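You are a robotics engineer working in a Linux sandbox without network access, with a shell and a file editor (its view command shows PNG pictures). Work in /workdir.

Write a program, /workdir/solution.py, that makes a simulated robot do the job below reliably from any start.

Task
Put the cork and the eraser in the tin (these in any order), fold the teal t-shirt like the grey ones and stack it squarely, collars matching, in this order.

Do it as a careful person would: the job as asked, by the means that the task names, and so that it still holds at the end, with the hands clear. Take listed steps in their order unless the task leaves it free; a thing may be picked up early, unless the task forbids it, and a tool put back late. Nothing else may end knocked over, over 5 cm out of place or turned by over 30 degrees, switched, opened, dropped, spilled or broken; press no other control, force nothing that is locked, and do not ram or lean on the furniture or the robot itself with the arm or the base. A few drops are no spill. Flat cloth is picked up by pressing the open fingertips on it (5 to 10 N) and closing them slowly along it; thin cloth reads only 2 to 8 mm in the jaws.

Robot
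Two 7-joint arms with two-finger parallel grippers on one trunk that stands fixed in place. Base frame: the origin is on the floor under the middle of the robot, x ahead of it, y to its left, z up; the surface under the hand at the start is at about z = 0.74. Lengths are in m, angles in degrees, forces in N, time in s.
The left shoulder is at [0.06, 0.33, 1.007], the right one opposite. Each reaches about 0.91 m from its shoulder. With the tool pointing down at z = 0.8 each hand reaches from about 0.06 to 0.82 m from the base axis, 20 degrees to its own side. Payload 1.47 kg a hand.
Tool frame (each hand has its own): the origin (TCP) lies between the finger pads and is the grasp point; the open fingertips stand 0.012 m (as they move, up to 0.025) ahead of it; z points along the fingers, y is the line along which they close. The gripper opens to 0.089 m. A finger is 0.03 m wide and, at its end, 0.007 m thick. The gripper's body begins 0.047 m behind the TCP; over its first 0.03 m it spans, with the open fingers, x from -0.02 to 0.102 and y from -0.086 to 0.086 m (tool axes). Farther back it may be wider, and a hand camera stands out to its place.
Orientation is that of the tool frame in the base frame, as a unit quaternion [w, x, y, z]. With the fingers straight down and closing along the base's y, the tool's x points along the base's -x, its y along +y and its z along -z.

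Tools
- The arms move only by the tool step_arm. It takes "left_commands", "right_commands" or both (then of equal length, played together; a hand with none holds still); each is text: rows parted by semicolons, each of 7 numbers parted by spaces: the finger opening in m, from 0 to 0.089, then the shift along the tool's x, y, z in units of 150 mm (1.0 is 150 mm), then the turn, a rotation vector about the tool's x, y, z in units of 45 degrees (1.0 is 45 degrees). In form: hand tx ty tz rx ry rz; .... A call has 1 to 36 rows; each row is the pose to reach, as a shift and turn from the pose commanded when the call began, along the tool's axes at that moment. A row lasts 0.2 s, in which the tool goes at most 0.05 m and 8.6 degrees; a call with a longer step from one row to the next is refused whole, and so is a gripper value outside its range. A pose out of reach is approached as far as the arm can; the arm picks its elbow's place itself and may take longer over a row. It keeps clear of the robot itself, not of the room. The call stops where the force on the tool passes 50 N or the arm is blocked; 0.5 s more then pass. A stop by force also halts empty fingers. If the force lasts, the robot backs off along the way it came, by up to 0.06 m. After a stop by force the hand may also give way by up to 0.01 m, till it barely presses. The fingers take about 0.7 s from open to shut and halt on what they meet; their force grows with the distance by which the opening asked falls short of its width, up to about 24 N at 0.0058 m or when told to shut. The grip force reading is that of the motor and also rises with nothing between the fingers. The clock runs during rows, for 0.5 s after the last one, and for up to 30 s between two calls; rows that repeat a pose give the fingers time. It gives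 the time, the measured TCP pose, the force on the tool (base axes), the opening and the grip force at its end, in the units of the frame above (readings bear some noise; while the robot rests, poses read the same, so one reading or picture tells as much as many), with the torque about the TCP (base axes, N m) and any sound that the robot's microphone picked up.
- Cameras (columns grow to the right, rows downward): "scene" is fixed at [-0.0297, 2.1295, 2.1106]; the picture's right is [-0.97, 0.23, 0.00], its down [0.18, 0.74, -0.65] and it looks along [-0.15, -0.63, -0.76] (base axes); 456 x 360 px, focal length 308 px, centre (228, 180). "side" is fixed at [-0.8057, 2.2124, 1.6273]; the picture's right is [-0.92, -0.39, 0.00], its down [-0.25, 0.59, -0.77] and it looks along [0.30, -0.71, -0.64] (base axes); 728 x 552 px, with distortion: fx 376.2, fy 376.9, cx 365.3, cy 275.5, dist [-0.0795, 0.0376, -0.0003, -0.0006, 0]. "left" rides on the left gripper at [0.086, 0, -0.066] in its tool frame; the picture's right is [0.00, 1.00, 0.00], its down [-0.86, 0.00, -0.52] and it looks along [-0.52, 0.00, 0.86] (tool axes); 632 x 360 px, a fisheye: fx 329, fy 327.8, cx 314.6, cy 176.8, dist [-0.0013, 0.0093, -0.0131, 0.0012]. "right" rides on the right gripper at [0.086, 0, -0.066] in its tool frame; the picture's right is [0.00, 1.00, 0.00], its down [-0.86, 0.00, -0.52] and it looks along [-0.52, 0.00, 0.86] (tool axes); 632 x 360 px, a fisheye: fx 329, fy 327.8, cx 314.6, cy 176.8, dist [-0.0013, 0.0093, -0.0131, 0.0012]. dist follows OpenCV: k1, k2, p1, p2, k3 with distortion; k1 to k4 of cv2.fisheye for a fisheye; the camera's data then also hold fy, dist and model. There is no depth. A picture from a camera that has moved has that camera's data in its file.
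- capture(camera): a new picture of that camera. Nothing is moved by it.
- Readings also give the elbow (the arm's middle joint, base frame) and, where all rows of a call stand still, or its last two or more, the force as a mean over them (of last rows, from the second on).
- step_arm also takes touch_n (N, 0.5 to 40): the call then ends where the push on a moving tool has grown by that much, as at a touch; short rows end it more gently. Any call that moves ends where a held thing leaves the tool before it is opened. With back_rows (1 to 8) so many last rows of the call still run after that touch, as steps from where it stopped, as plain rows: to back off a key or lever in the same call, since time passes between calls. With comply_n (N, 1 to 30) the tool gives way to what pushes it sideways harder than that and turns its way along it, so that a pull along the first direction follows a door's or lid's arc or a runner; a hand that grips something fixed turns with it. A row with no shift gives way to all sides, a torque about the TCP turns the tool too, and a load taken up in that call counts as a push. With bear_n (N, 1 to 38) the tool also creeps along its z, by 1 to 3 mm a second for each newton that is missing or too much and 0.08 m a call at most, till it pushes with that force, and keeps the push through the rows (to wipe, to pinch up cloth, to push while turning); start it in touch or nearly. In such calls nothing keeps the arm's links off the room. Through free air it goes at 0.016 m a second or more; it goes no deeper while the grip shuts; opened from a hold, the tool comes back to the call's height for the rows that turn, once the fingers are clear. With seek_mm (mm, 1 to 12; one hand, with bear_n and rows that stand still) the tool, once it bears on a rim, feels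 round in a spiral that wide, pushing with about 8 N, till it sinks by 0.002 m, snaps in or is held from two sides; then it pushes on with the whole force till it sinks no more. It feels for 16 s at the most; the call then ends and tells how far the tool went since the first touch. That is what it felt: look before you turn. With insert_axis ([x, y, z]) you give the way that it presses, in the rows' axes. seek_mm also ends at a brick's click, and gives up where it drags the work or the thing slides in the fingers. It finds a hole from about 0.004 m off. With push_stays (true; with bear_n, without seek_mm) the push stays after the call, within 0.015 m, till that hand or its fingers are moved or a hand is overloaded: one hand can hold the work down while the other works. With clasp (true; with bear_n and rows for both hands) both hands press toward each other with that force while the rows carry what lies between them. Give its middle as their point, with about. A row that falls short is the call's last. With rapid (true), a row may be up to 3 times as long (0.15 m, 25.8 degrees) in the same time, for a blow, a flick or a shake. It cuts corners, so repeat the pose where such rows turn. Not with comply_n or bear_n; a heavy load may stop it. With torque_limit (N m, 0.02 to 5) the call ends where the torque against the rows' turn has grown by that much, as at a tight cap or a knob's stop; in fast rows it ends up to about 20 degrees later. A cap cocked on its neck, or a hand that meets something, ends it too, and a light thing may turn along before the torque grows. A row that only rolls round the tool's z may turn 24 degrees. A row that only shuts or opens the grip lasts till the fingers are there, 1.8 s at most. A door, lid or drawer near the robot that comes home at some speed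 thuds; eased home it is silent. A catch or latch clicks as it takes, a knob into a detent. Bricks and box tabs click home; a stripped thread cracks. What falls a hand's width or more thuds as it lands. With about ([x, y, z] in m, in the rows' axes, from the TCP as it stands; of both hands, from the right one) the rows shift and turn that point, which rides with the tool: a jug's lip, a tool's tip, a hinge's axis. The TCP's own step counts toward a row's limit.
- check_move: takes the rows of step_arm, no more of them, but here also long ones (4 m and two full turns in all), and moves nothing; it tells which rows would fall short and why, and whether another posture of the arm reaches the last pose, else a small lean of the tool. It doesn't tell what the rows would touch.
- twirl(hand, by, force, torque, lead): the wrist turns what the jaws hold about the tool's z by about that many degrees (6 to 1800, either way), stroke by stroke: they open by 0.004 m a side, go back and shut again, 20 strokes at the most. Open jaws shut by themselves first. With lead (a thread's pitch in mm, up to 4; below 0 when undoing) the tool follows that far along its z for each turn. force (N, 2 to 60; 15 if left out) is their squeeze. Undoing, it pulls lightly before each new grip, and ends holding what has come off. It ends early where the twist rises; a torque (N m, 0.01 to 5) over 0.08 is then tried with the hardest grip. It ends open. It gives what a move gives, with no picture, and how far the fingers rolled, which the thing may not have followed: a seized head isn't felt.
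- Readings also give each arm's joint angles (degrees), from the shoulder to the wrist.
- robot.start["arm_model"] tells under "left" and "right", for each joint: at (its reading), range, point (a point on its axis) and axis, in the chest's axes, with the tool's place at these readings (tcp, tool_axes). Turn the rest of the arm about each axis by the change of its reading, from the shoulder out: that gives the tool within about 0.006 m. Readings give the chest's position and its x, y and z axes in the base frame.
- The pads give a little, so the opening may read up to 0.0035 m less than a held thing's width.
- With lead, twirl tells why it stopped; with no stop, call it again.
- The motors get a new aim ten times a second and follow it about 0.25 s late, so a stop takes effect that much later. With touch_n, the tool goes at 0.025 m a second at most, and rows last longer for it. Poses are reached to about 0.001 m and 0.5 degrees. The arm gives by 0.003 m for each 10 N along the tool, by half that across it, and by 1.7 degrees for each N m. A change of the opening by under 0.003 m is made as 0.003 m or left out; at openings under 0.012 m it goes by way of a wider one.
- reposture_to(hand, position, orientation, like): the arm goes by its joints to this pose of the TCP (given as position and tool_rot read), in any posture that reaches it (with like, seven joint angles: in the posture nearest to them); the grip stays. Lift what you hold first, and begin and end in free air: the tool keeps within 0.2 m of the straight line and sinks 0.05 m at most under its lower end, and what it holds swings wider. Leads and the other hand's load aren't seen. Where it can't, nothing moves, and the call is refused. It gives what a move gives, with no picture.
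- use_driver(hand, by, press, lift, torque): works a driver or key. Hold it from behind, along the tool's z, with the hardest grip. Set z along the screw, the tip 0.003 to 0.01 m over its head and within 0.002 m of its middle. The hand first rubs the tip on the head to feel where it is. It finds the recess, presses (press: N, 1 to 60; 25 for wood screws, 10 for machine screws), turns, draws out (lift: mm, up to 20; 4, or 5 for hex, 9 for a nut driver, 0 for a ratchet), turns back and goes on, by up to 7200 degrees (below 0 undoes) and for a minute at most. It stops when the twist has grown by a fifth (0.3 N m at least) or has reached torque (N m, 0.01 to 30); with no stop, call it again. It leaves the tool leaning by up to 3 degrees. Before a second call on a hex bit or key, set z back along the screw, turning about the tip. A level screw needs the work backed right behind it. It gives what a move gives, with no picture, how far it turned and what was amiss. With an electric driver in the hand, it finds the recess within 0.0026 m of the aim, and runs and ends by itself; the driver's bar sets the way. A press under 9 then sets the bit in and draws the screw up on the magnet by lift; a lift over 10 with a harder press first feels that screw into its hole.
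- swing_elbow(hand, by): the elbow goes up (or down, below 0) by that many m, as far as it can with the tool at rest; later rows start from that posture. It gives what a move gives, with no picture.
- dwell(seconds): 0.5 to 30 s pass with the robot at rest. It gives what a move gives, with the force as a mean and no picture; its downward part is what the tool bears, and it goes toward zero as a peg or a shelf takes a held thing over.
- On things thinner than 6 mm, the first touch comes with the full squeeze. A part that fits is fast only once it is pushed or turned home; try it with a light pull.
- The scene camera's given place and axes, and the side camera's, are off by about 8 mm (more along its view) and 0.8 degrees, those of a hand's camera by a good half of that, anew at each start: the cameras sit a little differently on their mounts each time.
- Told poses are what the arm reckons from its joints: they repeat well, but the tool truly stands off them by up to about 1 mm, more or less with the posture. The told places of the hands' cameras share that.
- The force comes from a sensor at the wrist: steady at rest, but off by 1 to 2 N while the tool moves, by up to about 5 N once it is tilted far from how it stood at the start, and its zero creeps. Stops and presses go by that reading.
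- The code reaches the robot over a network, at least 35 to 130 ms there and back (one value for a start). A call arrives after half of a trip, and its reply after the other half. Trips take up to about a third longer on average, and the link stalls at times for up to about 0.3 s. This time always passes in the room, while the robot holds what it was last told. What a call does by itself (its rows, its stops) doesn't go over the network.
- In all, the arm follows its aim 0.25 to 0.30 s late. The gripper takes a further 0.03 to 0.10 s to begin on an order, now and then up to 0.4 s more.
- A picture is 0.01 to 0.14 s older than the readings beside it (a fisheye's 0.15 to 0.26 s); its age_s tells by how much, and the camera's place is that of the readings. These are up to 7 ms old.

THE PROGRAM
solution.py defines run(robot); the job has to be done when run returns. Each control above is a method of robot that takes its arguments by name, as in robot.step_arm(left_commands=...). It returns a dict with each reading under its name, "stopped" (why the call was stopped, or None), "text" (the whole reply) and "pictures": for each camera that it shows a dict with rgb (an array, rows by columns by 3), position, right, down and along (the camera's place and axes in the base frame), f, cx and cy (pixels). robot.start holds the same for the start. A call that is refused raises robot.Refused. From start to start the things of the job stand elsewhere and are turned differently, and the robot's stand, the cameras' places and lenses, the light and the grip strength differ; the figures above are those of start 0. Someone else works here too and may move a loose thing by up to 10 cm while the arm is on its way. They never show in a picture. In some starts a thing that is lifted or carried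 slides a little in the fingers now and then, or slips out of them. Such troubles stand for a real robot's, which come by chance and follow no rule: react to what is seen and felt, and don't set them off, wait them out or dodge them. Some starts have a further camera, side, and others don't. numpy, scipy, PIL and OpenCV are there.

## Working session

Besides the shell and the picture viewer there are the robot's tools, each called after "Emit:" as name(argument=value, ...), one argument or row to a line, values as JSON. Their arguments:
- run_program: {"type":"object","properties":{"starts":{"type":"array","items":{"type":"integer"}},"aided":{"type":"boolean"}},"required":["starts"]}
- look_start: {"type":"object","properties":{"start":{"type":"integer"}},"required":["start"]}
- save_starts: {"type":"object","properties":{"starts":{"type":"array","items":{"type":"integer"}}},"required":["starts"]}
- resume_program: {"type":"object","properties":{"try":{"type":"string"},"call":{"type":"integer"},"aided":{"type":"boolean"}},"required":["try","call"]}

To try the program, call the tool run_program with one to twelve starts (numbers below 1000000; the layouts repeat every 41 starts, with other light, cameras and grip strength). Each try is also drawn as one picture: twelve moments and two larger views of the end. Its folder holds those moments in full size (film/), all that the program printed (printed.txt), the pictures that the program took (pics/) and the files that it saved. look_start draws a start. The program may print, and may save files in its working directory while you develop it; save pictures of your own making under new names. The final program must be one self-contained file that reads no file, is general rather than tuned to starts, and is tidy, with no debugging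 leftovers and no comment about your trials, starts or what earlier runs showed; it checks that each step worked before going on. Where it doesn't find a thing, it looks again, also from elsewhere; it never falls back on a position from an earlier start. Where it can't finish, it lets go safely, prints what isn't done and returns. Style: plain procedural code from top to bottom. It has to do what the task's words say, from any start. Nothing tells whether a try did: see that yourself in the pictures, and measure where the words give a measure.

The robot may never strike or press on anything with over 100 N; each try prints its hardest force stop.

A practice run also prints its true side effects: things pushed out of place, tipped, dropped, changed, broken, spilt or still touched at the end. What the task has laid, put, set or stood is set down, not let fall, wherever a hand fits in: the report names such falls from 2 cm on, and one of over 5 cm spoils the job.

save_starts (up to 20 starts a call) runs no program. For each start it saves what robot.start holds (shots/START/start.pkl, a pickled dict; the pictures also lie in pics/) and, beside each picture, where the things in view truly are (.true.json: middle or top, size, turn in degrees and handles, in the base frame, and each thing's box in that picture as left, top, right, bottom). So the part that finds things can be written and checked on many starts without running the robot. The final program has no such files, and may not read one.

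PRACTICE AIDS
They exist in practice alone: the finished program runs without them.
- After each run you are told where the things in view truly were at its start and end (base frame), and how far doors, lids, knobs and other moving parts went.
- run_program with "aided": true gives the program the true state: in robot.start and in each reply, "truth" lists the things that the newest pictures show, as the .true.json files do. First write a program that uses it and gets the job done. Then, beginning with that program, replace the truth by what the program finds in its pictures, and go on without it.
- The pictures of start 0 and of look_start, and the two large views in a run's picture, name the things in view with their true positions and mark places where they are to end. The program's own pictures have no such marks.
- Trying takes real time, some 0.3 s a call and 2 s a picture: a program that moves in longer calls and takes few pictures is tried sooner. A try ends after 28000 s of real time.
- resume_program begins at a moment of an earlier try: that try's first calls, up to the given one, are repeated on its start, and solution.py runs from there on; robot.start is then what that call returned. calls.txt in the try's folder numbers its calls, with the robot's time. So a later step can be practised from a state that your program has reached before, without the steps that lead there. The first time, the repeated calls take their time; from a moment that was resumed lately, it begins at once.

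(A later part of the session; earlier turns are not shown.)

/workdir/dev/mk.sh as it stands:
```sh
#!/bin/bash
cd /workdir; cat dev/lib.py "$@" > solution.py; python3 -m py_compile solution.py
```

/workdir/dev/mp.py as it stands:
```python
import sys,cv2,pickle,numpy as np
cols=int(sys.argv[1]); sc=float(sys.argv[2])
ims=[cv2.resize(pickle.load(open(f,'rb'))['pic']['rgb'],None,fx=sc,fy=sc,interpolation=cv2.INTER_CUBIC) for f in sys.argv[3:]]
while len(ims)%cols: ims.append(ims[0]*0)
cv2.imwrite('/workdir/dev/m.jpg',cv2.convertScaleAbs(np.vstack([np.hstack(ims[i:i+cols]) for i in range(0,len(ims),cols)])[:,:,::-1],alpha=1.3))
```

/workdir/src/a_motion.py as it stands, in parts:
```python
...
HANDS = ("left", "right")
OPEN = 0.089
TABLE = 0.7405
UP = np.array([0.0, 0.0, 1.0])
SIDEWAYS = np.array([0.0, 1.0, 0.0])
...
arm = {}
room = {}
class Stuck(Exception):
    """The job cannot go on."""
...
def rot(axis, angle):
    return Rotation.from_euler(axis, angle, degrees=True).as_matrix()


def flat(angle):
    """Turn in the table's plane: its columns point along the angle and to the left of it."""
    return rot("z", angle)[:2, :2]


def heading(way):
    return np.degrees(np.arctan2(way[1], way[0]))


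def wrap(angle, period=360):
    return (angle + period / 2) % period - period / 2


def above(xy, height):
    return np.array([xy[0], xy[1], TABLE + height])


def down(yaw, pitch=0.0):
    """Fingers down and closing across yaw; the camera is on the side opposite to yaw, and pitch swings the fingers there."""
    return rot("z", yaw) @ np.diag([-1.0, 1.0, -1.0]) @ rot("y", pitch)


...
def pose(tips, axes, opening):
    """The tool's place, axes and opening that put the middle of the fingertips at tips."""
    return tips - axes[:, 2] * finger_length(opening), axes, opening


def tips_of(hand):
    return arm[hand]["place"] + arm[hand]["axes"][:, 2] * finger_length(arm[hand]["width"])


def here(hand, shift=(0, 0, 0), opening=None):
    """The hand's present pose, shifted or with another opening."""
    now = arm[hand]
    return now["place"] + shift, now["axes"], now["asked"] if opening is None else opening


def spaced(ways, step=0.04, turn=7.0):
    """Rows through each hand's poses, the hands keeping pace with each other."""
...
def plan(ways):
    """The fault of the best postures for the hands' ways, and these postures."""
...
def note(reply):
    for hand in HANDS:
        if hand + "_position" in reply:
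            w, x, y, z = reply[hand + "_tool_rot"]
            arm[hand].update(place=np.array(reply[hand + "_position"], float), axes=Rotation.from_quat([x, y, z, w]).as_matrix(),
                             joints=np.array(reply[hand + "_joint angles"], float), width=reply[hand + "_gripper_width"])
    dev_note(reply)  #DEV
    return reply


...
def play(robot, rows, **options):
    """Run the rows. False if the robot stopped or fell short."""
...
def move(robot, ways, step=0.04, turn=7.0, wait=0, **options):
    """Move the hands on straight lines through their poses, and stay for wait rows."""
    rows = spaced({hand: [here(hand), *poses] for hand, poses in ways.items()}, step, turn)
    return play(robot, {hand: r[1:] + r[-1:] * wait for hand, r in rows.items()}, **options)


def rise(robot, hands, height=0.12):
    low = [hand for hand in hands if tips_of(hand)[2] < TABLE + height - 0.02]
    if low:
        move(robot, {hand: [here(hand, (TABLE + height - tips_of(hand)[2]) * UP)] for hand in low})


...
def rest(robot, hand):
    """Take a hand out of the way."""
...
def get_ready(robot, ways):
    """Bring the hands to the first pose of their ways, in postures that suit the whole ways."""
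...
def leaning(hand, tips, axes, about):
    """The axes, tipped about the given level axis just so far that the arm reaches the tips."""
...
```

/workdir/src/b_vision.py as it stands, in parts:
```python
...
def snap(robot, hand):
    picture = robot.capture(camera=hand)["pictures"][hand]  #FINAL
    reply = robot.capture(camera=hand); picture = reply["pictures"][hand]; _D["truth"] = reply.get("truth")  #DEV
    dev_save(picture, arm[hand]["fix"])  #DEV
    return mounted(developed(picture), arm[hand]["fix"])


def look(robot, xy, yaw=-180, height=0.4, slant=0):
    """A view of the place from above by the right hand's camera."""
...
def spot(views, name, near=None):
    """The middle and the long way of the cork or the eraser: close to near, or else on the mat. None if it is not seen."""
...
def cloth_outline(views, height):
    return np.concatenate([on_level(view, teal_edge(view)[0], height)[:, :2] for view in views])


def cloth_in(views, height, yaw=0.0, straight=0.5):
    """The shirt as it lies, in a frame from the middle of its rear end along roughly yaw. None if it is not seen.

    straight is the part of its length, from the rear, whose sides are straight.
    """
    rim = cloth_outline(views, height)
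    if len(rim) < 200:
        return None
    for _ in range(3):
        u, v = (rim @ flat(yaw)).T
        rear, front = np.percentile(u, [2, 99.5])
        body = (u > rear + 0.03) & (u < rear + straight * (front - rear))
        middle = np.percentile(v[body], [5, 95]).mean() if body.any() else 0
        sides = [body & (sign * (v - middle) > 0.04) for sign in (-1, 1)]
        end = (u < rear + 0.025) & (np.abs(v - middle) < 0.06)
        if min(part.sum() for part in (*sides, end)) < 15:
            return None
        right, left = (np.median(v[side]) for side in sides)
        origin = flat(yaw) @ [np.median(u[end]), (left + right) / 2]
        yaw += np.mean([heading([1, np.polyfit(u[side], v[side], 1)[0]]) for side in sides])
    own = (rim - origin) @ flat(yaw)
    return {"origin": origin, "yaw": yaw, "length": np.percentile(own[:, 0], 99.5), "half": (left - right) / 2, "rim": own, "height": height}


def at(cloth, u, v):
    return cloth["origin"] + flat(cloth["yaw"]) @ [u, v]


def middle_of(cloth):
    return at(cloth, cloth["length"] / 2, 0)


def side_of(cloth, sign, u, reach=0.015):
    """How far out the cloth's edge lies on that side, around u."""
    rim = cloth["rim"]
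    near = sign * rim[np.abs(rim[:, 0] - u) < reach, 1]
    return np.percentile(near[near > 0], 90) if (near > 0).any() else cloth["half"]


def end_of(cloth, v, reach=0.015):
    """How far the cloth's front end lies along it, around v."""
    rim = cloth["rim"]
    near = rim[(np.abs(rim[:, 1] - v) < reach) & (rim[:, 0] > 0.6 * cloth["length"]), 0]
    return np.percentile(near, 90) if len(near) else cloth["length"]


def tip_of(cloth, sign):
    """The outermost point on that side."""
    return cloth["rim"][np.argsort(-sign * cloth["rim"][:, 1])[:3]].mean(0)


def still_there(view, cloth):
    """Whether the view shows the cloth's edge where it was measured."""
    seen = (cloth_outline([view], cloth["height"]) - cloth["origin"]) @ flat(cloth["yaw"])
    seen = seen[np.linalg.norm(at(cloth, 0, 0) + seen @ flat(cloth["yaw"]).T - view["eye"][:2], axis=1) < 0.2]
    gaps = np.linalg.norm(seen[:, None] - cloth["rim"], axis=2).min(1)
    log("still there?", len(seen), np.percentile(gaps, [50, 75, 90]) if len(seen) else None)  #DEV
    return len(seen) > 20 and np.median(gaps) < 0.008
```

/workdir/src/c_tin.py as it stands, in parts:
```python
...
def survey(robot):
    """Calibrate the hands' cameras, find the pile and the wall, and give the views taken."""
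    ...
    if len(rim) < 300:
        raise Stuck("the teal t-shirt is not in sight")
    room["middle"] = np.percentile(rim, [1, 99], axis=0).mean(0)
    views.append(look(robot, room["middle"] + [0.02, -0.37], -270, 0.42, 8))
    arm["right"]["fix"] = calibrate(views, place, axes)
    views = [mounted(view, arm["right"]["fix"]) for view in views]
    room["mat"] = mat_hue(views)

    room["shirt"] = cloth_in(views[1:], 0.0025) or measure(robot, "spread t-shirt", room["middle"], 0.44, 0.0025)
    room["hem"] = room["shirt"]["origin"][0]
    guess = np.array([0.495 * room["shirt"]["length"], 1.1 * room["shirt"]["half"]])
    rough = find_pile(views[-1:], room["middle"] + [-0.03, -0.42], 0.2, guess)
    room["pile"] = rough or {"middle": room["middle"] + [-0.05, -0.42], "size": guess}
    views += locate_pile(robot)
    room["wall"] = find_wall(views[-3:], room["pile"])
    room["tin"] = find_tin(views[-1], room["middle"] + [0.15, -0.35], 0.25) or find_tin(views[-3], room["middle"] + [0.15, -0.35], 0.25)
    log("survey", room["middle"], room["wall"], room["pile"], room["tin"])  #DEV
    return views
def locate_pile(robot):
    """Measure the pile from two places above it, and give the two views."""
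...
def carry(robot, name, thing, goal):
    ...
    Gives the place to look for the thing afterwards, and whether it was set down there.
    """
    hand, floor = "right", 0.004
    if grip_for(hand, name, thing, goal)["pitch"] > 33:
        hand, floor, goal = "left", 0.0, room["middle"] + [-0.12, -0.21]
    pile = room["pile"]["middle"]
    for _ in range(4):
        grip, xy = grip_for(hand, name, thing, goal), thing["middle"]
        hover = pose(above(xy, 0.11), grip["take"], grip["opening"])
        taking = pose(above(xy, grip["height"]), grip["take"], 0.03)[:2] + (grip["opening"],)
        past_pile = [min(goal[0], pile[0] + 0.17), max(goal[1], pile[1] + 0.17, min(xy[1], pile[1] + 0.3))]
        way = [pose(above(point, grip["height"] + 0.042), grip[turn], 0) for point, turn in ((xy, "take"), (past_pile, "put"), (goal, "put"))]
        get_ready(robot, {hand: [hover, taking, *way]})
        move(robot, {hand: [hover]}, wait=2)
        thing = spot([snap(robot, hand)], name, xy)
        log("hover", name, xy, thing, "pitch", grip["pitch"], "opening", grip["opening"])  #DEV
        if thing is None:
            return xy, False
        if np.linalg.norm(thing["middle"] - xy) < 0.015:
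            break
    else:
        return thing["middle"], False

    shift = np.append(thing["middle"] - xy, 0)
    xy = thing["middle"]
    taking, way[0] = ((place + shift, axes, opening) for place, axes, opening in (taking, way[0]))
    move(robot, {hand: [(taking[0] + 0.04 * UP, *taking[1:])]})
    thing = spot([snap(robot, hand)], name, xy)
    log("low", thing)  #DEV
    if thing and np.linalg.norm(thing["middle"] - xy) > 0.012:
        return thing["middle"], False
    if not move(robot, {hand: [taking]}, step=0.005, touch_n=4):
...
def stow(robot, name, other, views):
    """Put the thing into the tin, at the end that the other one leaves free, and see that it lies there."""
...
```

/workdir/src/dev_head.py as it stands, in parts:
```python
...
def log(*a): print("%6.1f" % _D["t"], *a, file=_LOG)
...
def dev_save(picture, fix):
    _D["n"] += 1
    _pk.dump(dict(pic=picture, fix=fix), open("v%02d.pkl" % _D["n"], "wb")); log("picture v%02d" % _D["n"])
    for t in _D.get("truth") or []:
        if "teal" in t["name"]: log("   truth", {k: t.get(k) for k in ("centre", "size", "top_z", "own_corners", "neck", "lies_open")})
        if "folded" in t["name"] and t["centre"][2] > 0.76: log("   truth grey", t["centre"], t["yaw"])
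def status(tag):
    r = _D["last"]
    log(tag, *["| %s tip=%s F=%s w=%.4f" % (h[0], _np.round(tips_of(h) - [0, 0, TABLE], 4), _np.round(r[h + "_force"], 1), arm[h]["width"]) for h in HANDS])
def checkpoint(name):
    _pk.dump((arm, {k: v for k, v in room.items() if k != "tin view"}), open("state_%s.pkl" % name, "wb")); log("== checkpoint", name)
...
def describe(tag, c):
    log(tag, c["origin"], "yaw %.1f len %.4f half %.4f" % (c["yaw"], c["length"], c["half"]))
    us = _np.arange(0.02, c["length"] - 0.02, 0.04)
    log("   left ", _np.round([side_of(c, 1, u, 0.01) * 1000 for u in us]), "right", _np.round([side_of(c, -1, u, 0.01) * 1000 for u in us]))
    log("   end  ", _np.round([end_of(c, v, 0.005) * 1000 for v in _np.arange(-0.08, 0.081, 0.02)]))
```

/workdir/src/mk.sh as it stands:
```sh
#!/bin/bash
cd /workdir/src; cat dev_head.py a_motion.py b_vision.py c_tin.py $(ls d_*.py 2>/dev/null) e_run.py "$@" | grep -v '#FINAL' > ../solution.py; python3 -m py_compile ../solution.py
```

```bash
cd /workdir/src; cat > d_fold.py <<'E'


# ---------------------------------------------------------------- handling cloth

def edge_grip(edge, way, camera, opening, dip=4, clear=0.004, splay=0):
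    """A pinch of the cloth's edge: one finger stands clear of it on the mat, the other on the cloth.

    way points from the edge into the cloth and camera to the side for the hand's camera;
    dip lowers the outer finger, and splay leans the hand to its camera's side.
    """
    yaw = heading(way) + (90 if flat(heading(way))[:, 1] @ camera < 0 else -90)
    grip = {"edge": edge, "way": way, "level": down(yaw, -splay), "opening": opening, "depth": opening - clear,
            "open at": edge + (opening / 2 - clear) * way, "shut at": edge + (opening - clear) * way}
    grip["axes"] = rolled(grip, -dip)
    return grip


def rolled(grip, angle):
    """The grip's axes with the fingers swung back toward the edge."""
    return Rotation.from_rotvec(np.cross(UP, level(grip["way"])) * angle, degrees=True).as_matrix() @ grip["level"]


def approach(grip, height):
    return pose(above(grip["open at"], height), grip["axes"], grip["opening"])


def hover(hand, grip):
    tips = above(grip["open at"], 0.1)
    return pose(tips, leaning(hand, tips, grip["axes"], SIDEWAYS)[0], grip["opening"])


def press(robot, hands, force):
    """Let the hands sink till they bear on what is under them. False if they do not."""
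    for _ in range(4):
        play(robot, {hand: [here(hand)] * 6 for hand in hands}, bear_n=force)
        if all(arm[hand]["force"][2] > force - 1.6 for hand in hands):
            status("pressed")  #DEV
            return True
    status("not pressed")  #DEV
    return False


def pinch(robot, grips, thickness):
    """Press the open fingers on the cloth and close them, the inner one staying in its place. True if all hold cloth."""
    if not (move(robot, {hand: [approach(grip, thickness + 0.03)] for hand, grip in grips.items()}, wait=1)
            and move(robot, {hand: [approach(grip, thickness)] for hand, grip in grips.items()}, step=0.015, wait=1)):
        return False
    press(robot, grips, 6)
    closed = np.minimum(np.arange(1, 11) / 8, 1)
    play(robot, {hand: [here(hand, f * level(grip["way"]) * grip["opening"] / 2, (1 - f) * grip["opening"]) for f in closed]
                 for hand, grip in grips.items()}, bear_n=6)
    status("pinched")  #DEV
    return all(holds(hand) for hand in grips)


def holds(hand):
    return arm[hand]["asked"] == 0 and arm[hand]["width"] > 0.0008


def unpinch(robot, grips):
    """Undo a pinch on the spot, the outer finger spreading the edge out again."""
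    move(robot, {hand: [here(hand, 0.003 * UP - level(grip["way"]) * (grip["opening"] - arm[hand]["asked"]) / 2, grip["opening"])]
                 for hand, grip in grips.items()}, wait=2)
    move(robot, {hand: [here(hand, 0.008 * UP)] for hand in grips})
    move(robot, {hand: [here(hand, -0.6 * grip["opening"] * level(grip["way"]))] for hand, grip in grips.items()}, step=0.012)
    rise(robot, grips)


def follow(robot, rows):
    """Carry the cloth along the rows, going on as long as one hand has it. Gives the last row reached."""
    last, done = len(next(iter(rows.values()))) - 1, -1
    for _ in range(3):
        if play(robot, {hand: r[done + 1:] for hand, r in rows.items()}):
            return last
        done = int(np.argmin(sum(np.linalg.norm([row[0] - arm[hand]["place"] for row in r], axis=1) for hand, r in rows.items())))
        if done == last or not any(holds(hand) for hand in rows) or all(holds(hand) for hand in rows):
            break
    return done


def arch(start, end, first_axes, last_axes, count, ceiling):
    """Poses that take pinched cloth over a crease: up and down like a roof, so that it neither drags nor pleats."""
    span = np.linalg.norm((end - start)[:2])
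    turn = Rotation.from_matrix(last_axes @ first_axes.T).as_rotvec()
    poses = []
    for f in np.arange(1, count + 1) / count:
        lift = ((1.1 * f * span) ** -8 + (0.8 * (1 - f) * span + 1e-6) ** -8 + ceiling ** -8) ** -0.125
        axes = Rotation.from_rotvec(turn * max(f - 0.3, 0) / 0.7).as_matrix() @ first_axes
        poses.append(pose(start + f * (end - start) + lift * UP, axes, 0))
    return poses


def release(robot, strokes):
    """Open the fingers and stroke the pinched edge out with them."""
    move(robot, {hand: [here(hand, opening=0.026)] for hand in strokes}, wait=2)
    move(robot, {hand: [here(hand, stroke + 0.002 * UP)] for hand, stroke in strokes.items()}, step=0.012)
    move(robot, {hand: [here(hand, 0.03 * UP)] for hand in strokes}, step=0.015)
    rise(robot, strokes)


def lay_over(robot, cloth, grips, goals, height, roll=20, ceiling=0.2):
    """Pinch the edges and lay them over to their goals, the fingers ending at this height and rolled by so much."""
    ends, ways = {}, {}
    for hand, grip in grips.items():
        end = above(goals[hand] - grip["depth"] * grip["way"], height)
        far = end + 0.035 * level(grip["way"])
        for angle in (roll, 0):
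            axes, lean = leaning(hand, far, rolled(grip, angle), SIDEWAYS)
            if lean == 0:
                break
        ends[hand] = (end, axes)
        ways[hand] = [hover(hand, grip), approach(grip, 0), *arch(above(grip["shut at"], 0.003), end, grip["axes"], axes, 8, ceiling), pose(far, axes, 0)]
    for hand in set(HANDS) - set(grips):
        rest(robot, hand)
    get_ready(robot, ways)
    if not still_there(snap(robot, max(grips)), cloth):
        return
    if not pinch(robot, grips, cloth["height"] + 0.005):
        return unpinch(robot, grips)
    count = 10 + int(max(np.linalg.norm(goals[hand] - grips[hand]["edge"]) for hand in grips) / 0.02)
    follow(robot, {hand: arch(tips_of(hand), end, arm[hand]["axes"], axes, count, ceiling) for hand, (end, axes) in ends.items()})
    status("over")  #DEV
    release(robot, {hand: 0.035 * level(grip["way"]) for hand, grip in grips.items()})


def slide(robot, stops, height):
    """Press the open right hand on the cloth from this height and slide it; each stop is a place and the turn made by then."""
    path = stops[:1]
    for (start, before), (goal, after) in zip(stops, stops[1:]):
        count = int(abs(after - before) // 60) + int(np.linalg.norm(goal - start) > 0.002 or after != before)
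        path += [(start + f * (goal - start), before + f * (after - before)) for f in np.arange(1, count + 1) / max(count, 1)]
    rest(robot, "left")
    options = []
    for yaw in (0, -90, -180, -270):
        way = [pose(above(xy, height), down(yaw + turn), 0.08) for xy, turn in path]
        way.insert(0, (way[0][0] + 0.09 * UP, *way[0][1:]))
        options.append((plan({"right": way})[0] + 0.01 * (yaw % 180 > 0), way))
    way = min(options, key=lambda option: option[0])[1]
    get_ready(robot, {"right": way})
    move(robot, {"right": [(way[1][0] + 0.02 * UP, *way[1][1:])]}, wait=1)
    move(robot, {"right": way[1:2]}, step=0.01, wait=1)
    if press(robot, ["right"], 4):
        for place, axes, opening in way[2:]:
            move(robot, {"right": [(np.append(place[:2], arm["right"]["place"][2]), axes, opening)]}, step=0.008, turn=5, bear_n=4)
    status("slid")  #DEV
    move(robot, {"right": [here("right", 0.03 * UP)]}, step=0.015)
E
cat > d_stack.py <<'E'


# ---------------------------------------------------------------- folding the shirt

def measure(robot, xy, lens, *shape):
    """Measure the shirt from right above it, looking from other places too if need be; shape is passed on to cloth_in."""
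    for yaw, higher in ((-180, 0), (-180, 0), (-165, 0.04), (-195, 0.08)):
        view = look(robot, xy - [0.015, 0], yaw, min(lens + higher, 0.48))
        rim = cloth_outline([view], 0)
        middle = np.percentile(rim, [1, 99], axis=0).mean(0) if len(rim) else room["middle"]
        cloth = cloth_in([view], *shape)
        if cloth and np.linalg.norm(middle - xy) < 0.05:
            describe("cloth", cloth)  #DEV
            return cloth
        xy = middle
    raise Stuck("the teal t-shirt does not lie as it should")


def measure_again(robot, shirt, guides):
    return measure(robot, middle_of(shirt), 0.44, 0.004, shirt["yaw"], 0.5, guides)


def fold_sleeve(robot, shirt):
    """Lay the right sleeve onto the back, so that it ends up under its side and cannot turn over later."""
    for _ in range(4):
        u, v = tip_of(shirt, -1)
        if -v < shirt["half"] + 0.04:
            return shirt
        along, left = flat(shirt["yaw"]).T
        grip = edge_grip(at(shirt, u - 0.005, v), left, -along, 0.034, clear=0)
        lay_over(robot, shirt, {"right": grip}, {"right": at(shirt, u - 0.005, -2 * (shirt["half"] + 0.012) - v)}, 0.017)
        shirt = measure_again(robot, shirt, (-1, 1))
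    raise Stuck("the sleeve does not fold in")


def fold_side(robot, shirt, sign, keep):
    """Lay the left (sign 1) or right side over the back, so that the shirt keeps this width."""
    far, near = HANDS[::sign]
    for _ in range(4):
        crease = keep - shirt["half"]
        along, left = flat(shirt["yaw"]).T
        u, v = np.abs(tip_of(shirt, sign))
        spots = {near: (0.02, side_of(shirt, sign, 0.02), 0.004, 0)}
        if u > 0.55 * shirt["length"] and v > max(spots[near][1], crease) + 0.04:
            spots[far] = (u - 0.005, v, -0.002, -0.012)
        else:
            spots[far] = (0.75 * shirt["length"], side_of(shirt, sign, 0.75 * shirt["length"]), 0.003, 0.002)
        spots = {hand: spot for hand, spot in spots.items() if spot[1] > crease + 0.022}
        if not spots:
            return shirt
        grips = {hand: edge_grip(at(shirt, u, sign * v), -sign * left, -along, min(0.034, v - crease - 0.005), clear=clear) for hand, (u, v, clear, _) in spots.items()}
        goals = {hand: at(shirt, u, sign * (2 * crease - v - further)) for hand, (u, v, _, further) in spots.items()}
        lay_over(robot, shirt, grips, goals, 0.015)
        shirt = measure_again(robot, shirt, (-sign,))
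    raise Stuck("the t-shirt's side does not fold in")


def fold_collar(robot, strip):
    """Roll the collar's end over onto the hem, and give the bundle."""
    full = strip["length"]
    for _ in range(5):
        along, left = flat(strip["yaw"]).T
        beyond = at(strip, full, 0)[0] - 0.724
        if beyond > 0:
            start = at(strip, 0.11, 0)
            slide(robot, [(start, 0), (start - (beyond + 0.005) * along, 0)], 0.008)
        else:
            middle = (side_of(strip, 1, full - 0.05) - side_of(strip, -1, full - 0.05)) / 2
            grips, goals = {}, {}
            for hand, sign in zip(HANDS, (1, -1)):
                u = end_of(strip, middle + sign * 0.068) - 0.002
                grips[hand] = edge_grip(at(strip, u, middle + sign * 0.068), -along, sign * left, 0.04, 3, 0.004, 8)
                goals[hand] = at(strip, 0.895 * full - u, sign * 0.068)
            lay_over(robot, strip, grips, goals, 0.026, 15, 0.11)
            cloth = measure(robot, at(strip, 0.1, 0), 0.36, 0.015, strip["yaw"] + 180, 0.8)
            if cloth["length"] < 0.6 * full:
                return cloth
        strip = measure_again(robot, strip, (-1, 1))
        if strip["length"] < full - 0.03:
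            break
    raise Stuck("the t-shirt does not fold in half")


def fold(robot):
    width = room["pile"]["size"][1] + 0.002
    shirt = measure(robot, middle_of(room["shirt"]), 0.44, 0.0025, room["shirt"]["yaw"])
    room["hem"] = shirt["origin"][0]
    shirt = fold_side(robot, shirt, 1, shirt["half"] + width / 2)
    shirt = fold_sleeve(robot, shirt)
    shirt = fold_side(robot, shirt, -1, width)
    room["strip"] = shirt; checkpoint("strip")  #DEV
    return fold_collar(robot, shirt)


# ---------------------------------------------------------------- stacking

def stage(robot, bundle):
    """Slide the bundle beside the pile, its collar pointing nearly the same way."""
    pile = room["pile"]
    goal, yaw = pile["middle"] + flat(pile["yaw"] - 7)[:, 1] * 0.33, pile["yaw"] - 22
    for _ in range(4):
        start, turn = middle_of(bundle), wrap(yaw - bundle["yaw"])
        if np.linalg.norm(start - goal) < 0.03 and abs(turn) < 9:
            return bundle
        inward = np.maximum(start, [room["hem"] + 0.12, -1])
        slide(robot, [(start, 0), (inward, 0), (goal, turn)], 0.02)
        bundle = measure(robot, goal, 0.34, 0.015, yaw, 0.8)
    raise Stuck("the folded t-shirt does not slide to the pile")


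def haul(bundle, grips, stroke, short):
    """The hands' ways that draw the bundle up onto the pile, stopping short by so much; the last pose ends the stroke after letting go."""
    pile = room["pile"]
    turn = pile["yaw"] - bundle["yaw"]
    left = flat(pile["yaw"])[:, 1]
    top = pile["height"] + 0.009
    ways = {}
    for hand, roll, splay, lead, out in (("left", 45, 5, 0.006, stroke), ("right", 30, 0, -0.004, 0.025)):
        grip = grips[hand]
        start, back = grip["shut at"], grip["way"]
        end = pile["middle"] + flat(turn) @ (start - middle_of(bundle)) + (short + lead) * left
        axes = rot("z", turn) @ rolled(grip, roll) @ rot("y", -splay)
        low = 0.014 + np.abs(axes[2, :2]) @ [0.015, 0.011]
        ways[hand] = [pose(above(start - 0.02 * back, 0.06), grip["axes"], 0), pose(above(start - 0.05 * back, top + 0.06), grip["level"], 0)]
        ways[hand] += [pose(above(end + v * left, top + over), axes, 0) for v, over in ((0.1, 0.06), (0.02, 0.045), (0, low), (-out, low + 0.008))]
    return ways


def draw_on(robot, bundle):
    """Pinch the bundle's side with both hands and draw it onto the pile. False if it has not left the mat."""
    along, left = flat(bundle["yaw"]).T
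    spots = {"left": (0.032, -along, 15), "right": (bundle["length"] - 0.048, along, 0)}
    grips = {hand: edge_grip(at(bundle, u, -side_of(bundle, -1, u)), left, camera, 0.054, 8, 0.005, splay) for hand, (u, camera, splay) in spots.items()}
    for stroke, short in ((0.025, 0), (0.012, 0), (0, 0), (0, 0.008), (0, 0.016), (0, 0.03)):
        ways = haul(bundle, grips, stroke, short)
        whole = {hand: [approach(grips[hand], 0.1), approach(grips[hand], 0), *ways[hand]] for hand in HANDS}
        if plan(whole)[0] < 0.8:
            break
    log("haul", stroke, short)  #DEV
    get_ready(robot, whole)
    if not still_there(snap(robot, "right"), bundle):
        return False
    if not pinch(robot, grips, 0.018):
        unpinch(robot, grips)
        return False
    for first, last in ((0, 2), (2, 5)):
        rows = spaced({hand: [here(hand), *way[first:last]] for hand, way in ways.items()}, 0.015, 5)
        follow(robot, {hand: r[1:] for hand, r in rows.items()})
        status("hauled")  #DEV
    move(robot, {hand: [here(hand, 0.007 * UP, 0.03)] for hand in HANDS}, wait=3)
    move(robot, {hand: [here(hand, way[-1][0] - way[-2][0] - 0.007 * UP)] for hand, way in ways.items()}, step=0.01)
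    move(robot, {hand: [here(hand, 0.02 * UP - 0.06 * arm[hand]["axes"][:, 2])] for hand in HANDS}, step=0.015)
    move(robot, {"left": [here("left", (0, 0.3, 0.08))]})
    return True


def on_pile(robot):
    """The bundle as it lies on the pile, and the shift and the turn that would square it."""
    pile = room["pile"]
    for shift in ((0, 0), (0.03, 0.05)):
        bundle = cloth_in([look(robot, pile["middle"] + shift, -270, 0.4, 4)], pile["height"] + 0.024, pile["yaw"], 0.8)
        if bundle:
            describe("stacked", bundle); log("OFF", (middle_of(bundle) - pile["middle"]) @ flat(pile["yaw"]), bundle["yaw"] - pile["yaw"])  #DEV
            return bundle, pile["middle"] - middle_of(bundle), wrap(pile["yaw"] - bundle["yaw"])
    raise Stuck("the folded t-shirt is not on the pile")


def stack(robot, bundle):
    locate_pile(robot)
    log("pile", room["pile"])  #DEV
    for _ in range(4):
        bundle = stage(robot, bundle)
        room["bundle"] = bundle; checkpoint("staged")  #DEV
        if draw_on(robot, bundle):
            break
        bundle = measure(robot, middle_of(bundle), 0.34, 0.015, bundle["yaw"], 0.8)
    else:
        raise Stuck("the folded t-shirt cannot be pinched")
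    checkpoint("drawn")  #DEV
    pile = room["pile"]
    for attempt in range(4):
        bundle, shift, turn = on_pile(robot)
        error = np.abs(shift @ flat(pile["yaw"])).max() + 0.1 * np.radians(abs(turn))
        if error < 0.013 or attempt == 3:
            break
        slide(robot, [(middle_of(bundle), 0), (middle_of(bundle) + shift, turn)], pile["height"] + 0.03)
    if error > 0.025 or np.abs([bundle["length"], 2 * bundle["half"]] - pile["size"]).max() > 0.025:
        raise Stuck("the t-shirt does not lie squarely on the pile")
E
cat > e_run.py <<'E'


# ---------------------------------------------------------------- the job

def let_go(robot):
    """Set down what the hands still hold, and take them clear."""
    for hand in HANDS:
        if holds(hand):
            move(robot, {hand: [here(hand, (TABLE + 0.005 - tips_of(hand)[2]) * UP)]}, step=0.005, touch_n=3)
            move(robot, {hand: [here(hand, opening=arm[hand]["width"] + 0.025)]}, wait=2)
    rise(robot, HANDS, 0.16)
    for hand in HANDS:
        rest(robot, hand)


def begin(robot):
    room.update(chest=np.array(robot.start["chest position"], float))
    for hand in HANDS:
        arm[hand] = {"model": robot.start["arm_model"][hand], "asked": OPEN}
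    note(robot.start)


def run(robot):
    begin(robot)
    to_do = ["put the cork in the tin", "put the eraser in the tin", "fold the teal t-shirt", "stack it on the grey ones"]
    try:
        views = survey(robot)
        checkpoint("survey")  #DEV
        stow(robot, "cork", "eraser", views)
        to_do.pop(0)
        stow(robot, "eraser", "cork", views)
        to_do.pop(0)
        checkpoint("tin")  #DEV
        bundle = fold(robot)
        to_do.pop(0)
        room["bundle"] = bundle; checkpoint("bundle")  #DEV
        stack(robot, bundle)
        to_do.pop(0)
    except (Stuck, robot.Refused) as why:
        print(f"Stopped, as {why}. Not done: {'; '.join(to_do)}.")
    if not to_do: look(robot, room["pile"]["middle"], -270, 0.22, 45)  #DEV
    let_go(robot)
E
python3 - <<'E'
s=open('b_vision.py').read()
s=s.replace('def cloth_in(views, height, yaw=0.0, straight=0.5):','def cloth_in(views, height, yaw=0.0, straight=0.5, guides=(-1, 1)):')
s=s.replace('''    straight is the part of its length, from the rear, whose sides are straight.''','''    straight is the part of its length, from the rear, whose sides are straight; guides are the sides that set the yaw.''')
s=s.replace('''        sides = [body & (sign * (v - middle) > 0.04) for sign in (-1, 1)]''','''        sides = {sign: body & (sign * (v - middle) > 0.04) for sign in (-1, 1)}''')
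s=s.replace('''for part in (*sides, end))''','''for part in (*sides.values(), end))''')
s=s.replace('''        right, left = (np.median(v[side]) for side in sides)
        origin = flat''','''        right, left = (np.median(v[side]) for side in sides.values())
        origin = flat''')
s=s.replace('''np.polyfit(u[side], v[side], 1)[0]]) for side in sides])
    own = (rim''','''np.polyfit(u[sides[sign]], v[sides[sign]], 1)[0]]) for sign in guides])
    own = (rim''')
open('b_vision.py','w').write(s)
s=open('a_motion.py').read()
s=s.replace('''def down(yaw''','''def level(way):
    return np.append(way, 0)


def down(yaw''')
s=s.replace('''width=reply[hand + "_gripper_width"])''','''width=reply[hand + "_gripper_width"],
                             force=np.array(reply[hand + "_force"], float))''')
open('a_motion.py','w').write(s)
s=open('c_tin.py').read()
s=s.replace('measure(robot, "spread t-shirt", room["middle"], 0.44, 0.0025)\n    room["hem"] = room["shirt"]["origin"][0]','measure(robot, room["middle"], 0.44, 0.0025)')
s=s.replace('hover = pose(above(xy, 0.11)','waiting = pose(above(xy, 0.11)').replace('[hover, taking, *way]','[waiting, taking, *way]').replace('{hand: [hover]}','{hand: [waiting]}')
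s=s.replace('np.append(thing["middle"] - xy, 0)','level(thing["middle"] - xy)')
open('c_tin.py','w').write(s)
s=open('d_stack.py').read()
s=s.replace('{hand: spot for hand, spot in spots.items() if spot[1] > crease + 0.022}','{hand: place for hand, place in spots.items() if place[1] > crease + 0.022}')
open('d_stack.py','w').write(s)
s=open('dev_head.py').read()
s=s.replace('"top_z", "own_corners", "neck", "lies_open"','"top_z", "corners"').replace('"centre", "size",','"centre",')
open('dev_head.py','w').write(s)
E
./mk.sh; python3 -m pyflakes ../solution.py 2>&1 | head
```

```text
python3.13: No module named pyflakes
```

Emit:
run_program(
  starts=[19,7],
  aided=true,
)

```text
start 19: the program ran to its end; ended at 299 s after 152 calls; force stops 0; side effects: none; picture: runs/032_start19/film.png
truly, at the start (base frame, m): cork middle [0.479, -0.307, 0.757], turned -143.0 degrees; tin top [0.665, -0.447, 0.744], turned -74.0 degrees; eraser middle [0.447, 0.236, 0.748], turned -69.0 degrees; teal t-shirt middle [0.471, -0.03, 0.742], its own corners (two of the hem, then the upper outer ends) [[0.24, -0.196, 0.742], [0.239, 0.137, 0.742], [0.586, 0.223, 0.743], [0.586, -0.282, 0.743]], the middle of its top edge [0.674, -0.03, 0.742], 100% lying open; folded grey t-shirt middle [0.4, -0.467, 0.771], turned -82.0 degrees; folded grey t-shirt middle [0.412, -0.456, 0.75], turned -84.0 degrees; tin middle [0.665, -0.447, 0.75], turned -74.0 degrees; palette middle [0.343, 0.333, 0.749], turned -90.0 degrees; thimble cup middle [0.27, 0.331, 0.753], turned -90.0 degrees; model cradle middle [0.436, 0.36, 0.747], turned -90.0 degrees; wooden painting handle middle [0.348, 0.403, 0.768], turned -90.0 degrees
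truly, at the end (base frame, m): cork middle [0.68, -0.48, 0.761], turned -160.0 degrees; tin top [0.665, -0.447, 0.744], turned -74.0 degrees; eraser middle [0.653, -0.41, 0.752], turned 172.0 degrees; teal t-shirt middle [0.381, -0.46, 0.791], its own corners (two of the hem, then the upper outer ends) [[0.469, -0.398, 0.791], [0.489, -0.49, 0.791], [0.401, -0.425, 0.798], [0.382, -0.389, 0.801]], the middle of its top edge [0.49, -0.444, 0.79], 28% lying open; wooden painting handle middle [0.348, 0.403, 0.768], turned -90.0 degrees; thimble cup middle [0.27, 0.393, 0.753], turned -90.0 degrees; purple brush middle [0.324, 0.516, 0.756], turned 1.0 degrees; thimble cup middle [0.27, 0.331, 0.753], turned -90.0 degrees; palette middle [0.343, 0.333, 0.749], turned -90.0 degrees; drip tray middle [0.265, 0.529, 0.746], turned -90.0 degrees; model cradle middle [0.436, 0.36, 0.747], turned -90.0 degrees; folded grey t-shirt middle [0.405, -0.483, 0.771], turned -79.0 degrees; folded grey t-shirt middle [0.412, -0.459, 0.75], turned -84.0 degrees; coal store middle [0.532, 0.39, 0.774], turned -90.0 degrees; red round brush middle [0.282, 0.722, 0.756], turned 1.0 degrees; red round brush middle [0.324, 0.722, 0.756], turned 1.0 degrees

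start 7: the program ran to its end; ended at 197 s after 112 calls; force stops 0; side effects: none; picture: runs/032_start7/film.png
truly, at the start (base frame, m): cork middle [0.388, -0.223, 0.757], turned -51.0 degrees; tin top [0.759, -0.398, 0.744], turned -112.0 degrees; eraser middle [0.423, 0.314, 0.748], turned 24.0 degrees; teal t-shirt middle [0.571, 0.02, 0.742], its own corners (two of the hem, then the upper outer ends) [[0.34, -0.146, 0.742], [0.339, 0.187, 0.742], [0.686, 0.273, 0.743], [0.686, -0.232, 0.743]], the middle of its top edge [0.774, 0.02, 0.742], 100% lying open; palette middle [0.443, 0.383, 0.749], turned -90.0 degrees; thimble cup middle [0.37, 0.381, 0.753], turned -90.0 degrees; folded grey t-shirt middle [0.5, -0.417, 0.771], turned -89.0 degrees; folded grey t-shirt middle [0.51, -0.413, 0.75], turned -91.0 degrees; wooden painting handle middle [0.448, 0.453, 0.768], turned -90.0 degrees; model cradle middle [0.536, 0.41, 0.747], turned -90.0 degrees; thimble cup middle [0.37, 0.443, 0.753], turned -90.0 degrees; coal store middle [0.632, 0.44, 0.774], turned -90.0 degrees
truly, at the end (base frame, m): cork middle [0.748, -0.424, 0.761], turned -77.0 degrees; tin top [0.76, -0.398, 0.744], turned -113.0 degrees; eraser middle [0.772, -0.359, 0.752], turned -3.0 degrees; teal t-shirt middle [0.506, 0.021, 0.748], its own corners (two of the hem, then the upper outer ends) [[0.278, -0.027, 0.736], [0.277, 0.044, 0.752], [0.609, 0.013, 0.753], [0.617, 0.011, 0.751]], the middle of its top edge [0.708, 0.025, 0.742], 53% lying open; thimble cup middle [0.37, 0.443, 0.753], turned -90.0 degrees; thimble cup middle [0.37, 0.381, 0.753], turned -90.0 degrees; wooden painting handle middle [0.448, 0.453, 0.768], turned -90.0 degrees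; folded grey t-shirt middle [0.5, -0.417, 0.771], turned -89.0 degrees; palette middle [0.443, 0.383, 0.749], turned -90.0 degrees; folded grey t-shirt middle [0.51, -0.413, 0.75], turned -91.0 degrees; drip tray middle [0.365, 0.579, 0.746], turned -90.0 degrees; purple brush middle [0.424, 0.566, 0.756], turned 1.0 degrees; model cradle middle [0.536, 0.41, 0.747], turned -90.0 degrees; coal store middle [0.632, 0.44, 0.774], turned -90.0 degrees
Stopped, as the teal t-shirt does not lie as it should. Not done: fold the teal t-shirt; stack it on the grey ones.
```

```bash
cd /workdir; cat runs/032_start19/log.txt | cut -c1-230 | grep -v "plan .* 0.00 gap\|pressed\|truth\|   end\|still" | sed -n '12,200p'; ls runs/032_start19/v*.pkl | wc -l
```

```text
  22.5 tin {'middle': array([ 0.6677, -0.445 ]), 'yaw': 104, 'score': 0.9787267}
  27.2 picture v07
  27.2 hover cork [ 0.4782 -0.3085] {'middle': array([ 0.4744, -0.3096]), 'yaw': 162.09275817871094, 'rank': 2.0936014280891433} pitch 0 opening 0.06
  28.4 picture v08
  28.4 low None
  32.0 gripped 0.0266
  39.4 play ended: short 0.0079 stopped in row 6 (right hand): the force on the tool changed by as much as was asked; the commanded pose now lies on the row's line, as far along as t
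  39.4 set down at -0.0002
  46.9 picture v09
  46.9 tin {'middle': array([ 0.6604, -0.443 ]), 'yaw': 104, 'score': 0.97540873}
  46.9 after carry cork True {'middle': array([ 0.6829, -0.483 ]), 'yaw': 178.79937744140625, 'rank': 1.1316775015376583}
  52.7 picture v10
  52.7 hover eraser [0.446  0.2349] {'middle': array([0.4469, 0.2348]), 'yaw': 111.13492774963379, 'rank': 2.4920994392024625} pitch 0 opening 0.055
  54.0 picture v11
  54.0 low {'middle': array([0.4459, 0.2353]), 'yaw': 111.2977180480957, 'rank': 2.3356938162455894}
  57.7 gripped 0.0211
  68.1 play ended: short 0.0093 stopped in row 6 (right hand): the force on the tool changed by as much as was asked; the commanded pose now lies on the row's line, as far along as t
  68.1 set down at 0.0009
  75.3 picture v12
  75.3 tin {'middle': array([ 0.6662, -0.4439]), 'yaw': 104, 'score': 0.9759909}
  75.3 after carry eraser True {'middle': array([ 0.6538, -0.41  ]), 'yaw': 172.12528228759766, 'rank': 1.22157983430465}
  75.3 == checkpoint tin
  78.5 picture v13
  78.5 cloth [ 0.2373 -0.0307] yaw 0.3 len 0.4484 half 0.1656
  78.5    left  [166. 166. 166. 166. 166. 166. 213. 241. 258. 210. 131.] right [166. 166. 166. 166. 166. 166. 214. 242. 258. 209. 132.]
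  84.8 picture v14
  93.0 pinched | l tip=[0.5701 0.1933 0.0017] F=[-0.3  1.4  5.3] w=0.0044 | r tip=[0.2568 0.1069 0.0017] F=[0.3 1.6 5.5] w=0.0041
  99.0 over | l tip=[ 0.5683 -0.0588  0.012 ] F=[-0.1  0.1  0.4] w=0.0044 | r tip=[0.257  0.0125 0.0135] F=[-0.1  0.4 -0.8] w=0.0041
 113.6 picture v15
 114.9 picture v16
 114.9 cloth [ 0.2372 -0.0631] yaw -0.4 len 0.4453 half 0.1282
 114.9    left  [128. 128. 128. 127. 128. 129. 129. 129. 130. 131. 130.] right [128. 128. 128. 128. 128. 128. 176. 203. 219. 169.  90.]
 119.9 picture v17
 127.3 pinched | l tip=[0.3    0.4202 0.2844] F=[ 0.  -0.3 -0.1] w=0.0263 | r tip=[ 0.5691 -0.2508  0.0014] F=[-0.5 -0.9  5.7] w=0.0041
 131.5 over | l tip=[0.3    0.4202 0.2844] F=[ 0.1 -0.2  0. ] w=0.0263 | r tip=[ 0.5663 -0.1595  0.0145] F=[-0.4  0.1  1.1] w=0.0041
 142.4 picture v18
 142.4 cloth [ 0.2366 -0.0671] yaw 0.6 len 0.4449 half 0.1281
 142.4    left  [126. 127. 128. 129. 129. 129. 129. 128. 128. 127. 125.] right [127. 127. 128. 129. 129. 129. 140. 141. 141. 139.  86.]
 150.1 picture v19
 157.4 pinched | l tip=[ 0.2581 -0.1656  0.0015] F=[ 0.2 -1.5  7. ] w=0.0033 | r tip=[ 0.5734 -0.1748  0.0032] F=[-0.9 -1.7  6.4] w=0.0044
 162.5 over | l tip=[ 0.2559 -0.0735  0.0111] F=[-0.6 -0.1  0.1] w=0.0030 | r tip=[ 0.5683 -0.0569  0.0117] F=[-0.4 -0.2  1.7] w=0.0044
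 175.6 picture v20
 175.6 cloth [ 0.2367 -0.0368] yaw 3.8 len 0.4413 half 0.0947
 175.6    left  [95. 95. 95. 95. 95. 95. 94. 94. 94. 94. 93.] right [93. 96. 96. 95. 94. 93. 92. 91. 92. 93. 92.]
 175.6 == checkpoint strip
 175.6 plan ['left', 'right'] 0.53 gap 0.094 wall 0.112 faults 0.00 0.53
 183.8 picture v21
 191.7 pinched | l tip=[0.6362 0.0564 0.004 ] F=[ 1.1 -0.1  6.5] w=0.0059 | r tip=[ 0.6444 -0.0756  0.0052] F=[1.1 0.5 5.9] w=0.0022
 199.9 over | l tip=[0.2222 0.0306 0.0216] F=[ 0.3 -0.8  0.4] w=0.0059 | r tip=[ 0.232  -0.1075  0.025 ] F=[ 0.3  0.1 -1.1] w=0.0019
 203.1 !! right hand out of reach, approached as far as the arm can: row 3 (row 3: joint 4, 7 at its end (1 is at the shoulder); short by 0.008 m and 0.0 degrees)
 206.2 !! the right forearm leant on something, up to 31 N
 206.2 play ended: short 0.0343 stopped in row 2 (right hand): the arm was blocked (forearm on something outside); the commanded pose is now the measured one
 215.0 !! the right forearm leant on something, up to 18 N
 215.0 play ended: short 0.0142 stopped in row 1 (right hand): the arm was blocked (forearm on something outside); the commanded pose is now the measured one
 218.9 picture v22
 218.9 cloth [ 0.4159 -0.0269] yaw 184.0 len 0.2160 half 0.0959
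 218.9    left  [99. 98. 96. 96. 93.] right [101.  97.  96.  95.  97.]
 218.9 == checkpoint bundle
 220.9 picture v23
 222.3 picture v24
 222.3 pile {'middle': array([ 0.3995, -0.4686]), 'yaw': 9.423270195729572, 'height': 0.031306504305155664, 'size': array([0.2196, 0.18  ]), 'score': 0.7788564388034678}
 244.1 slid | l tip=[0.2998 0.4194 0.2848] F=[-0.2 -0.3  0. ] w=0.0259 | r tip=[ 0.3864 -0.1387  0.0108] F=[0.7 1.4 4.5] w=0.0799
 252.2 picture v25
 252.2 cloth [ 0.2818 -0.101 ] yaw -20.9 len 0.2206 half 0.0958
 252.2    left  [97. 96. 96. 96. 93.] right [99. 97. 96. 96. 95.]
 252.2 == checkpoint staged
 252.2 haul 0 0.008
 252.2 plan ['left', 'right'] 0.12 gap 0.031 wall 0.084 faults 0.00 0.00
 258.3 picture v26
 266.5 pinched | l tip=[ 0.2992 -0.1619  0.0102] F=[ 0.6 -2.6  7.1] w=0.0078 | r tip=[ 0.4276 -0.2049  0.0071] F=[-1.  -1.2  5.6] w=0.0070
 268.8 hauled | l tip=[ 0.2766 -0.2024  0.0954] F=[ 1.9 -0.6  0. ] w=0.0070 | r tip=[ 0.4073 -0.2518  0.097 ] F=[-1.8  0.9 -0.7] w=0.0067
 274.1 hauled | l tip=[ 0.3281 -0.5161  0.0644] F=[2.6 1.1 0.7] w=0.0070 | r tip=[ 0.4688 -0.5012  0.0609] F=[-4.2  0.1  1.2] w=0.0067
 281.1 == checkpoint drawn
 289.6 picture v27
 289.6 stacked [ 0.2848 -0.4821] yaw 9.8 len 0.2256 half 0.0945
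 289.6    left  [96. 95. 94. 95. 95.] right [97. 96. 93. 95. 98.]
 289.6 OFF [-0.0026  0.0061] 0.3414396415671881
 292.1 picture v28
28
```

```bash
cd /workdir; cat runs/032_start7/log.txt | cut -c1-230 | grep -v "plan .* 0.00 gap\|pressed\|truth\|still" | tail -32; python3 dev/mp.py 3 0.75 $(ls runs/032_start7/v*.pkl | tail -6) $(ls runs/032_start19/v*.pkl | tail -12)
```

```text
  74.6 picture v13
  74.6 cloth [0.3389 0.0191] yaw 0.0 len 0.4482 half 0.1658
  74.6    left  [166. 166. 166. 166. 166. 166. 215. 241. 258. 211. 131.] right [166. 166. 166. 166. 166. 166. 214. 242. 259. 211. 130.]
  74.6    end   [434. 446. 443. 436. 434. 436. 443. 447. 434.]
  81.4 picture v14
  88.4 pinched | l tip=[0.6721 0.2421 0.0017] F=[-0.3  1.6  5.9] w=0.0029 | r tip=[0.3597 0.1569 0.0018] F=[-0.4  1.5  6.1] w=0.0047
  94.2 over | l tip=[ 0.6672 -0.0114  0.012 ] F=[ 0.1 -0.1  0.1] w=0.0029 | r tip=[0.3588 0.0616 0.0107] F=[0.2 0.1 0.4] w=0.0044
 108.2 picture v15
 109.7 picture v16
 109.7 cloth [ 0.3366 -0.015 ] yaw -0.6 len 0.4455 half 0.1265
 109.7    left  [126. 126. 126. 126. 127. 128. 129. 129. 129. 129. 129.] right [127. 127. 127. 127. 127. 127. 174. 201. 218. 169.  87.]
 109.7    end   [417. 424. 433. 445. 441. 434. 432. 433. 440.]
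 114.5 picture v17
 121.5 pinched | l tip=[0.3    0.4201 0.2846] F=[ 0.   0.  -0.1] w=0.0260 | r tip=[ 0.6696 -0.2023  0.002 ] F=[-0.3 -1.4  5.2] w=0.0039
 125.5 over | l tip=[0.3001 0.4201 0.2846] F=[-0.2 -0.1 -0.3] w=0.0260 | r tip=[ 0.6655 -0.1105  0.0122] F=[-0.1 -0.4  0.6] w=0.0039
 136.1 picture v18
 136.1 cloth [ 0.3366 -0.0174] yaw -0.0 len 0.4459 half 0.1276
 136.1    left  [128. 129. 128. 128. 128. 128. 128. 128. 127. 126. 126.] right [128. 128. 128. 128. 128. 127. 138. 139. 137. 137.  86.]
 136.1    end   [416. 424. 432. 446. 440. 433. 432. 434. 443.]
 143.9 picture v19
 152.5 pinched | l tip=[ 0.3579 -0.1178  0.0013] F=[-0.2 -1.7  4.9] w=0.0029 | r tip=[ 0.673  -0.1245  0.0035] F=[-0.5 -1.7  5.7] w=0.0044
 156.7 over | l tip=[ 0.3556 -0.023   0.0113] F=[ 1.2 -0.6  1. ] w=0.0029 | r tip=[ 0.669  -0.0144  0.0121] F=[-0.3 -0.4  0.8] w=0.0044
 169.6 picture v20
 169.6 cloth [0.3367 0.0161] yaw 1.8 len 0.4446 half 0.0928
 169.6    left  [93. 93. 93. 93. 93. 93. 93. 91. 90. 90. 88.] right [96. 95. 94. 93. 91. 91. 88. 86. 86. 86. 86.]
 169.6    end   [427. 442. 436. 432. 431. 434. 441. 443. 430.]
 169.6 == checkpoint strip
 180.5 slid | l tip=[0.3003 0.4201 0.2852] F=[ 0.1 -0.1 -0.1] w=0.0255 | r tip=[0.3867 0.0175 0.0051] F=[1.8 0.  4.1] w=0.0809
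 188.2 picture v21
 189.8 picture v22
 191.3 picture v23
 193.1 picture v24
```

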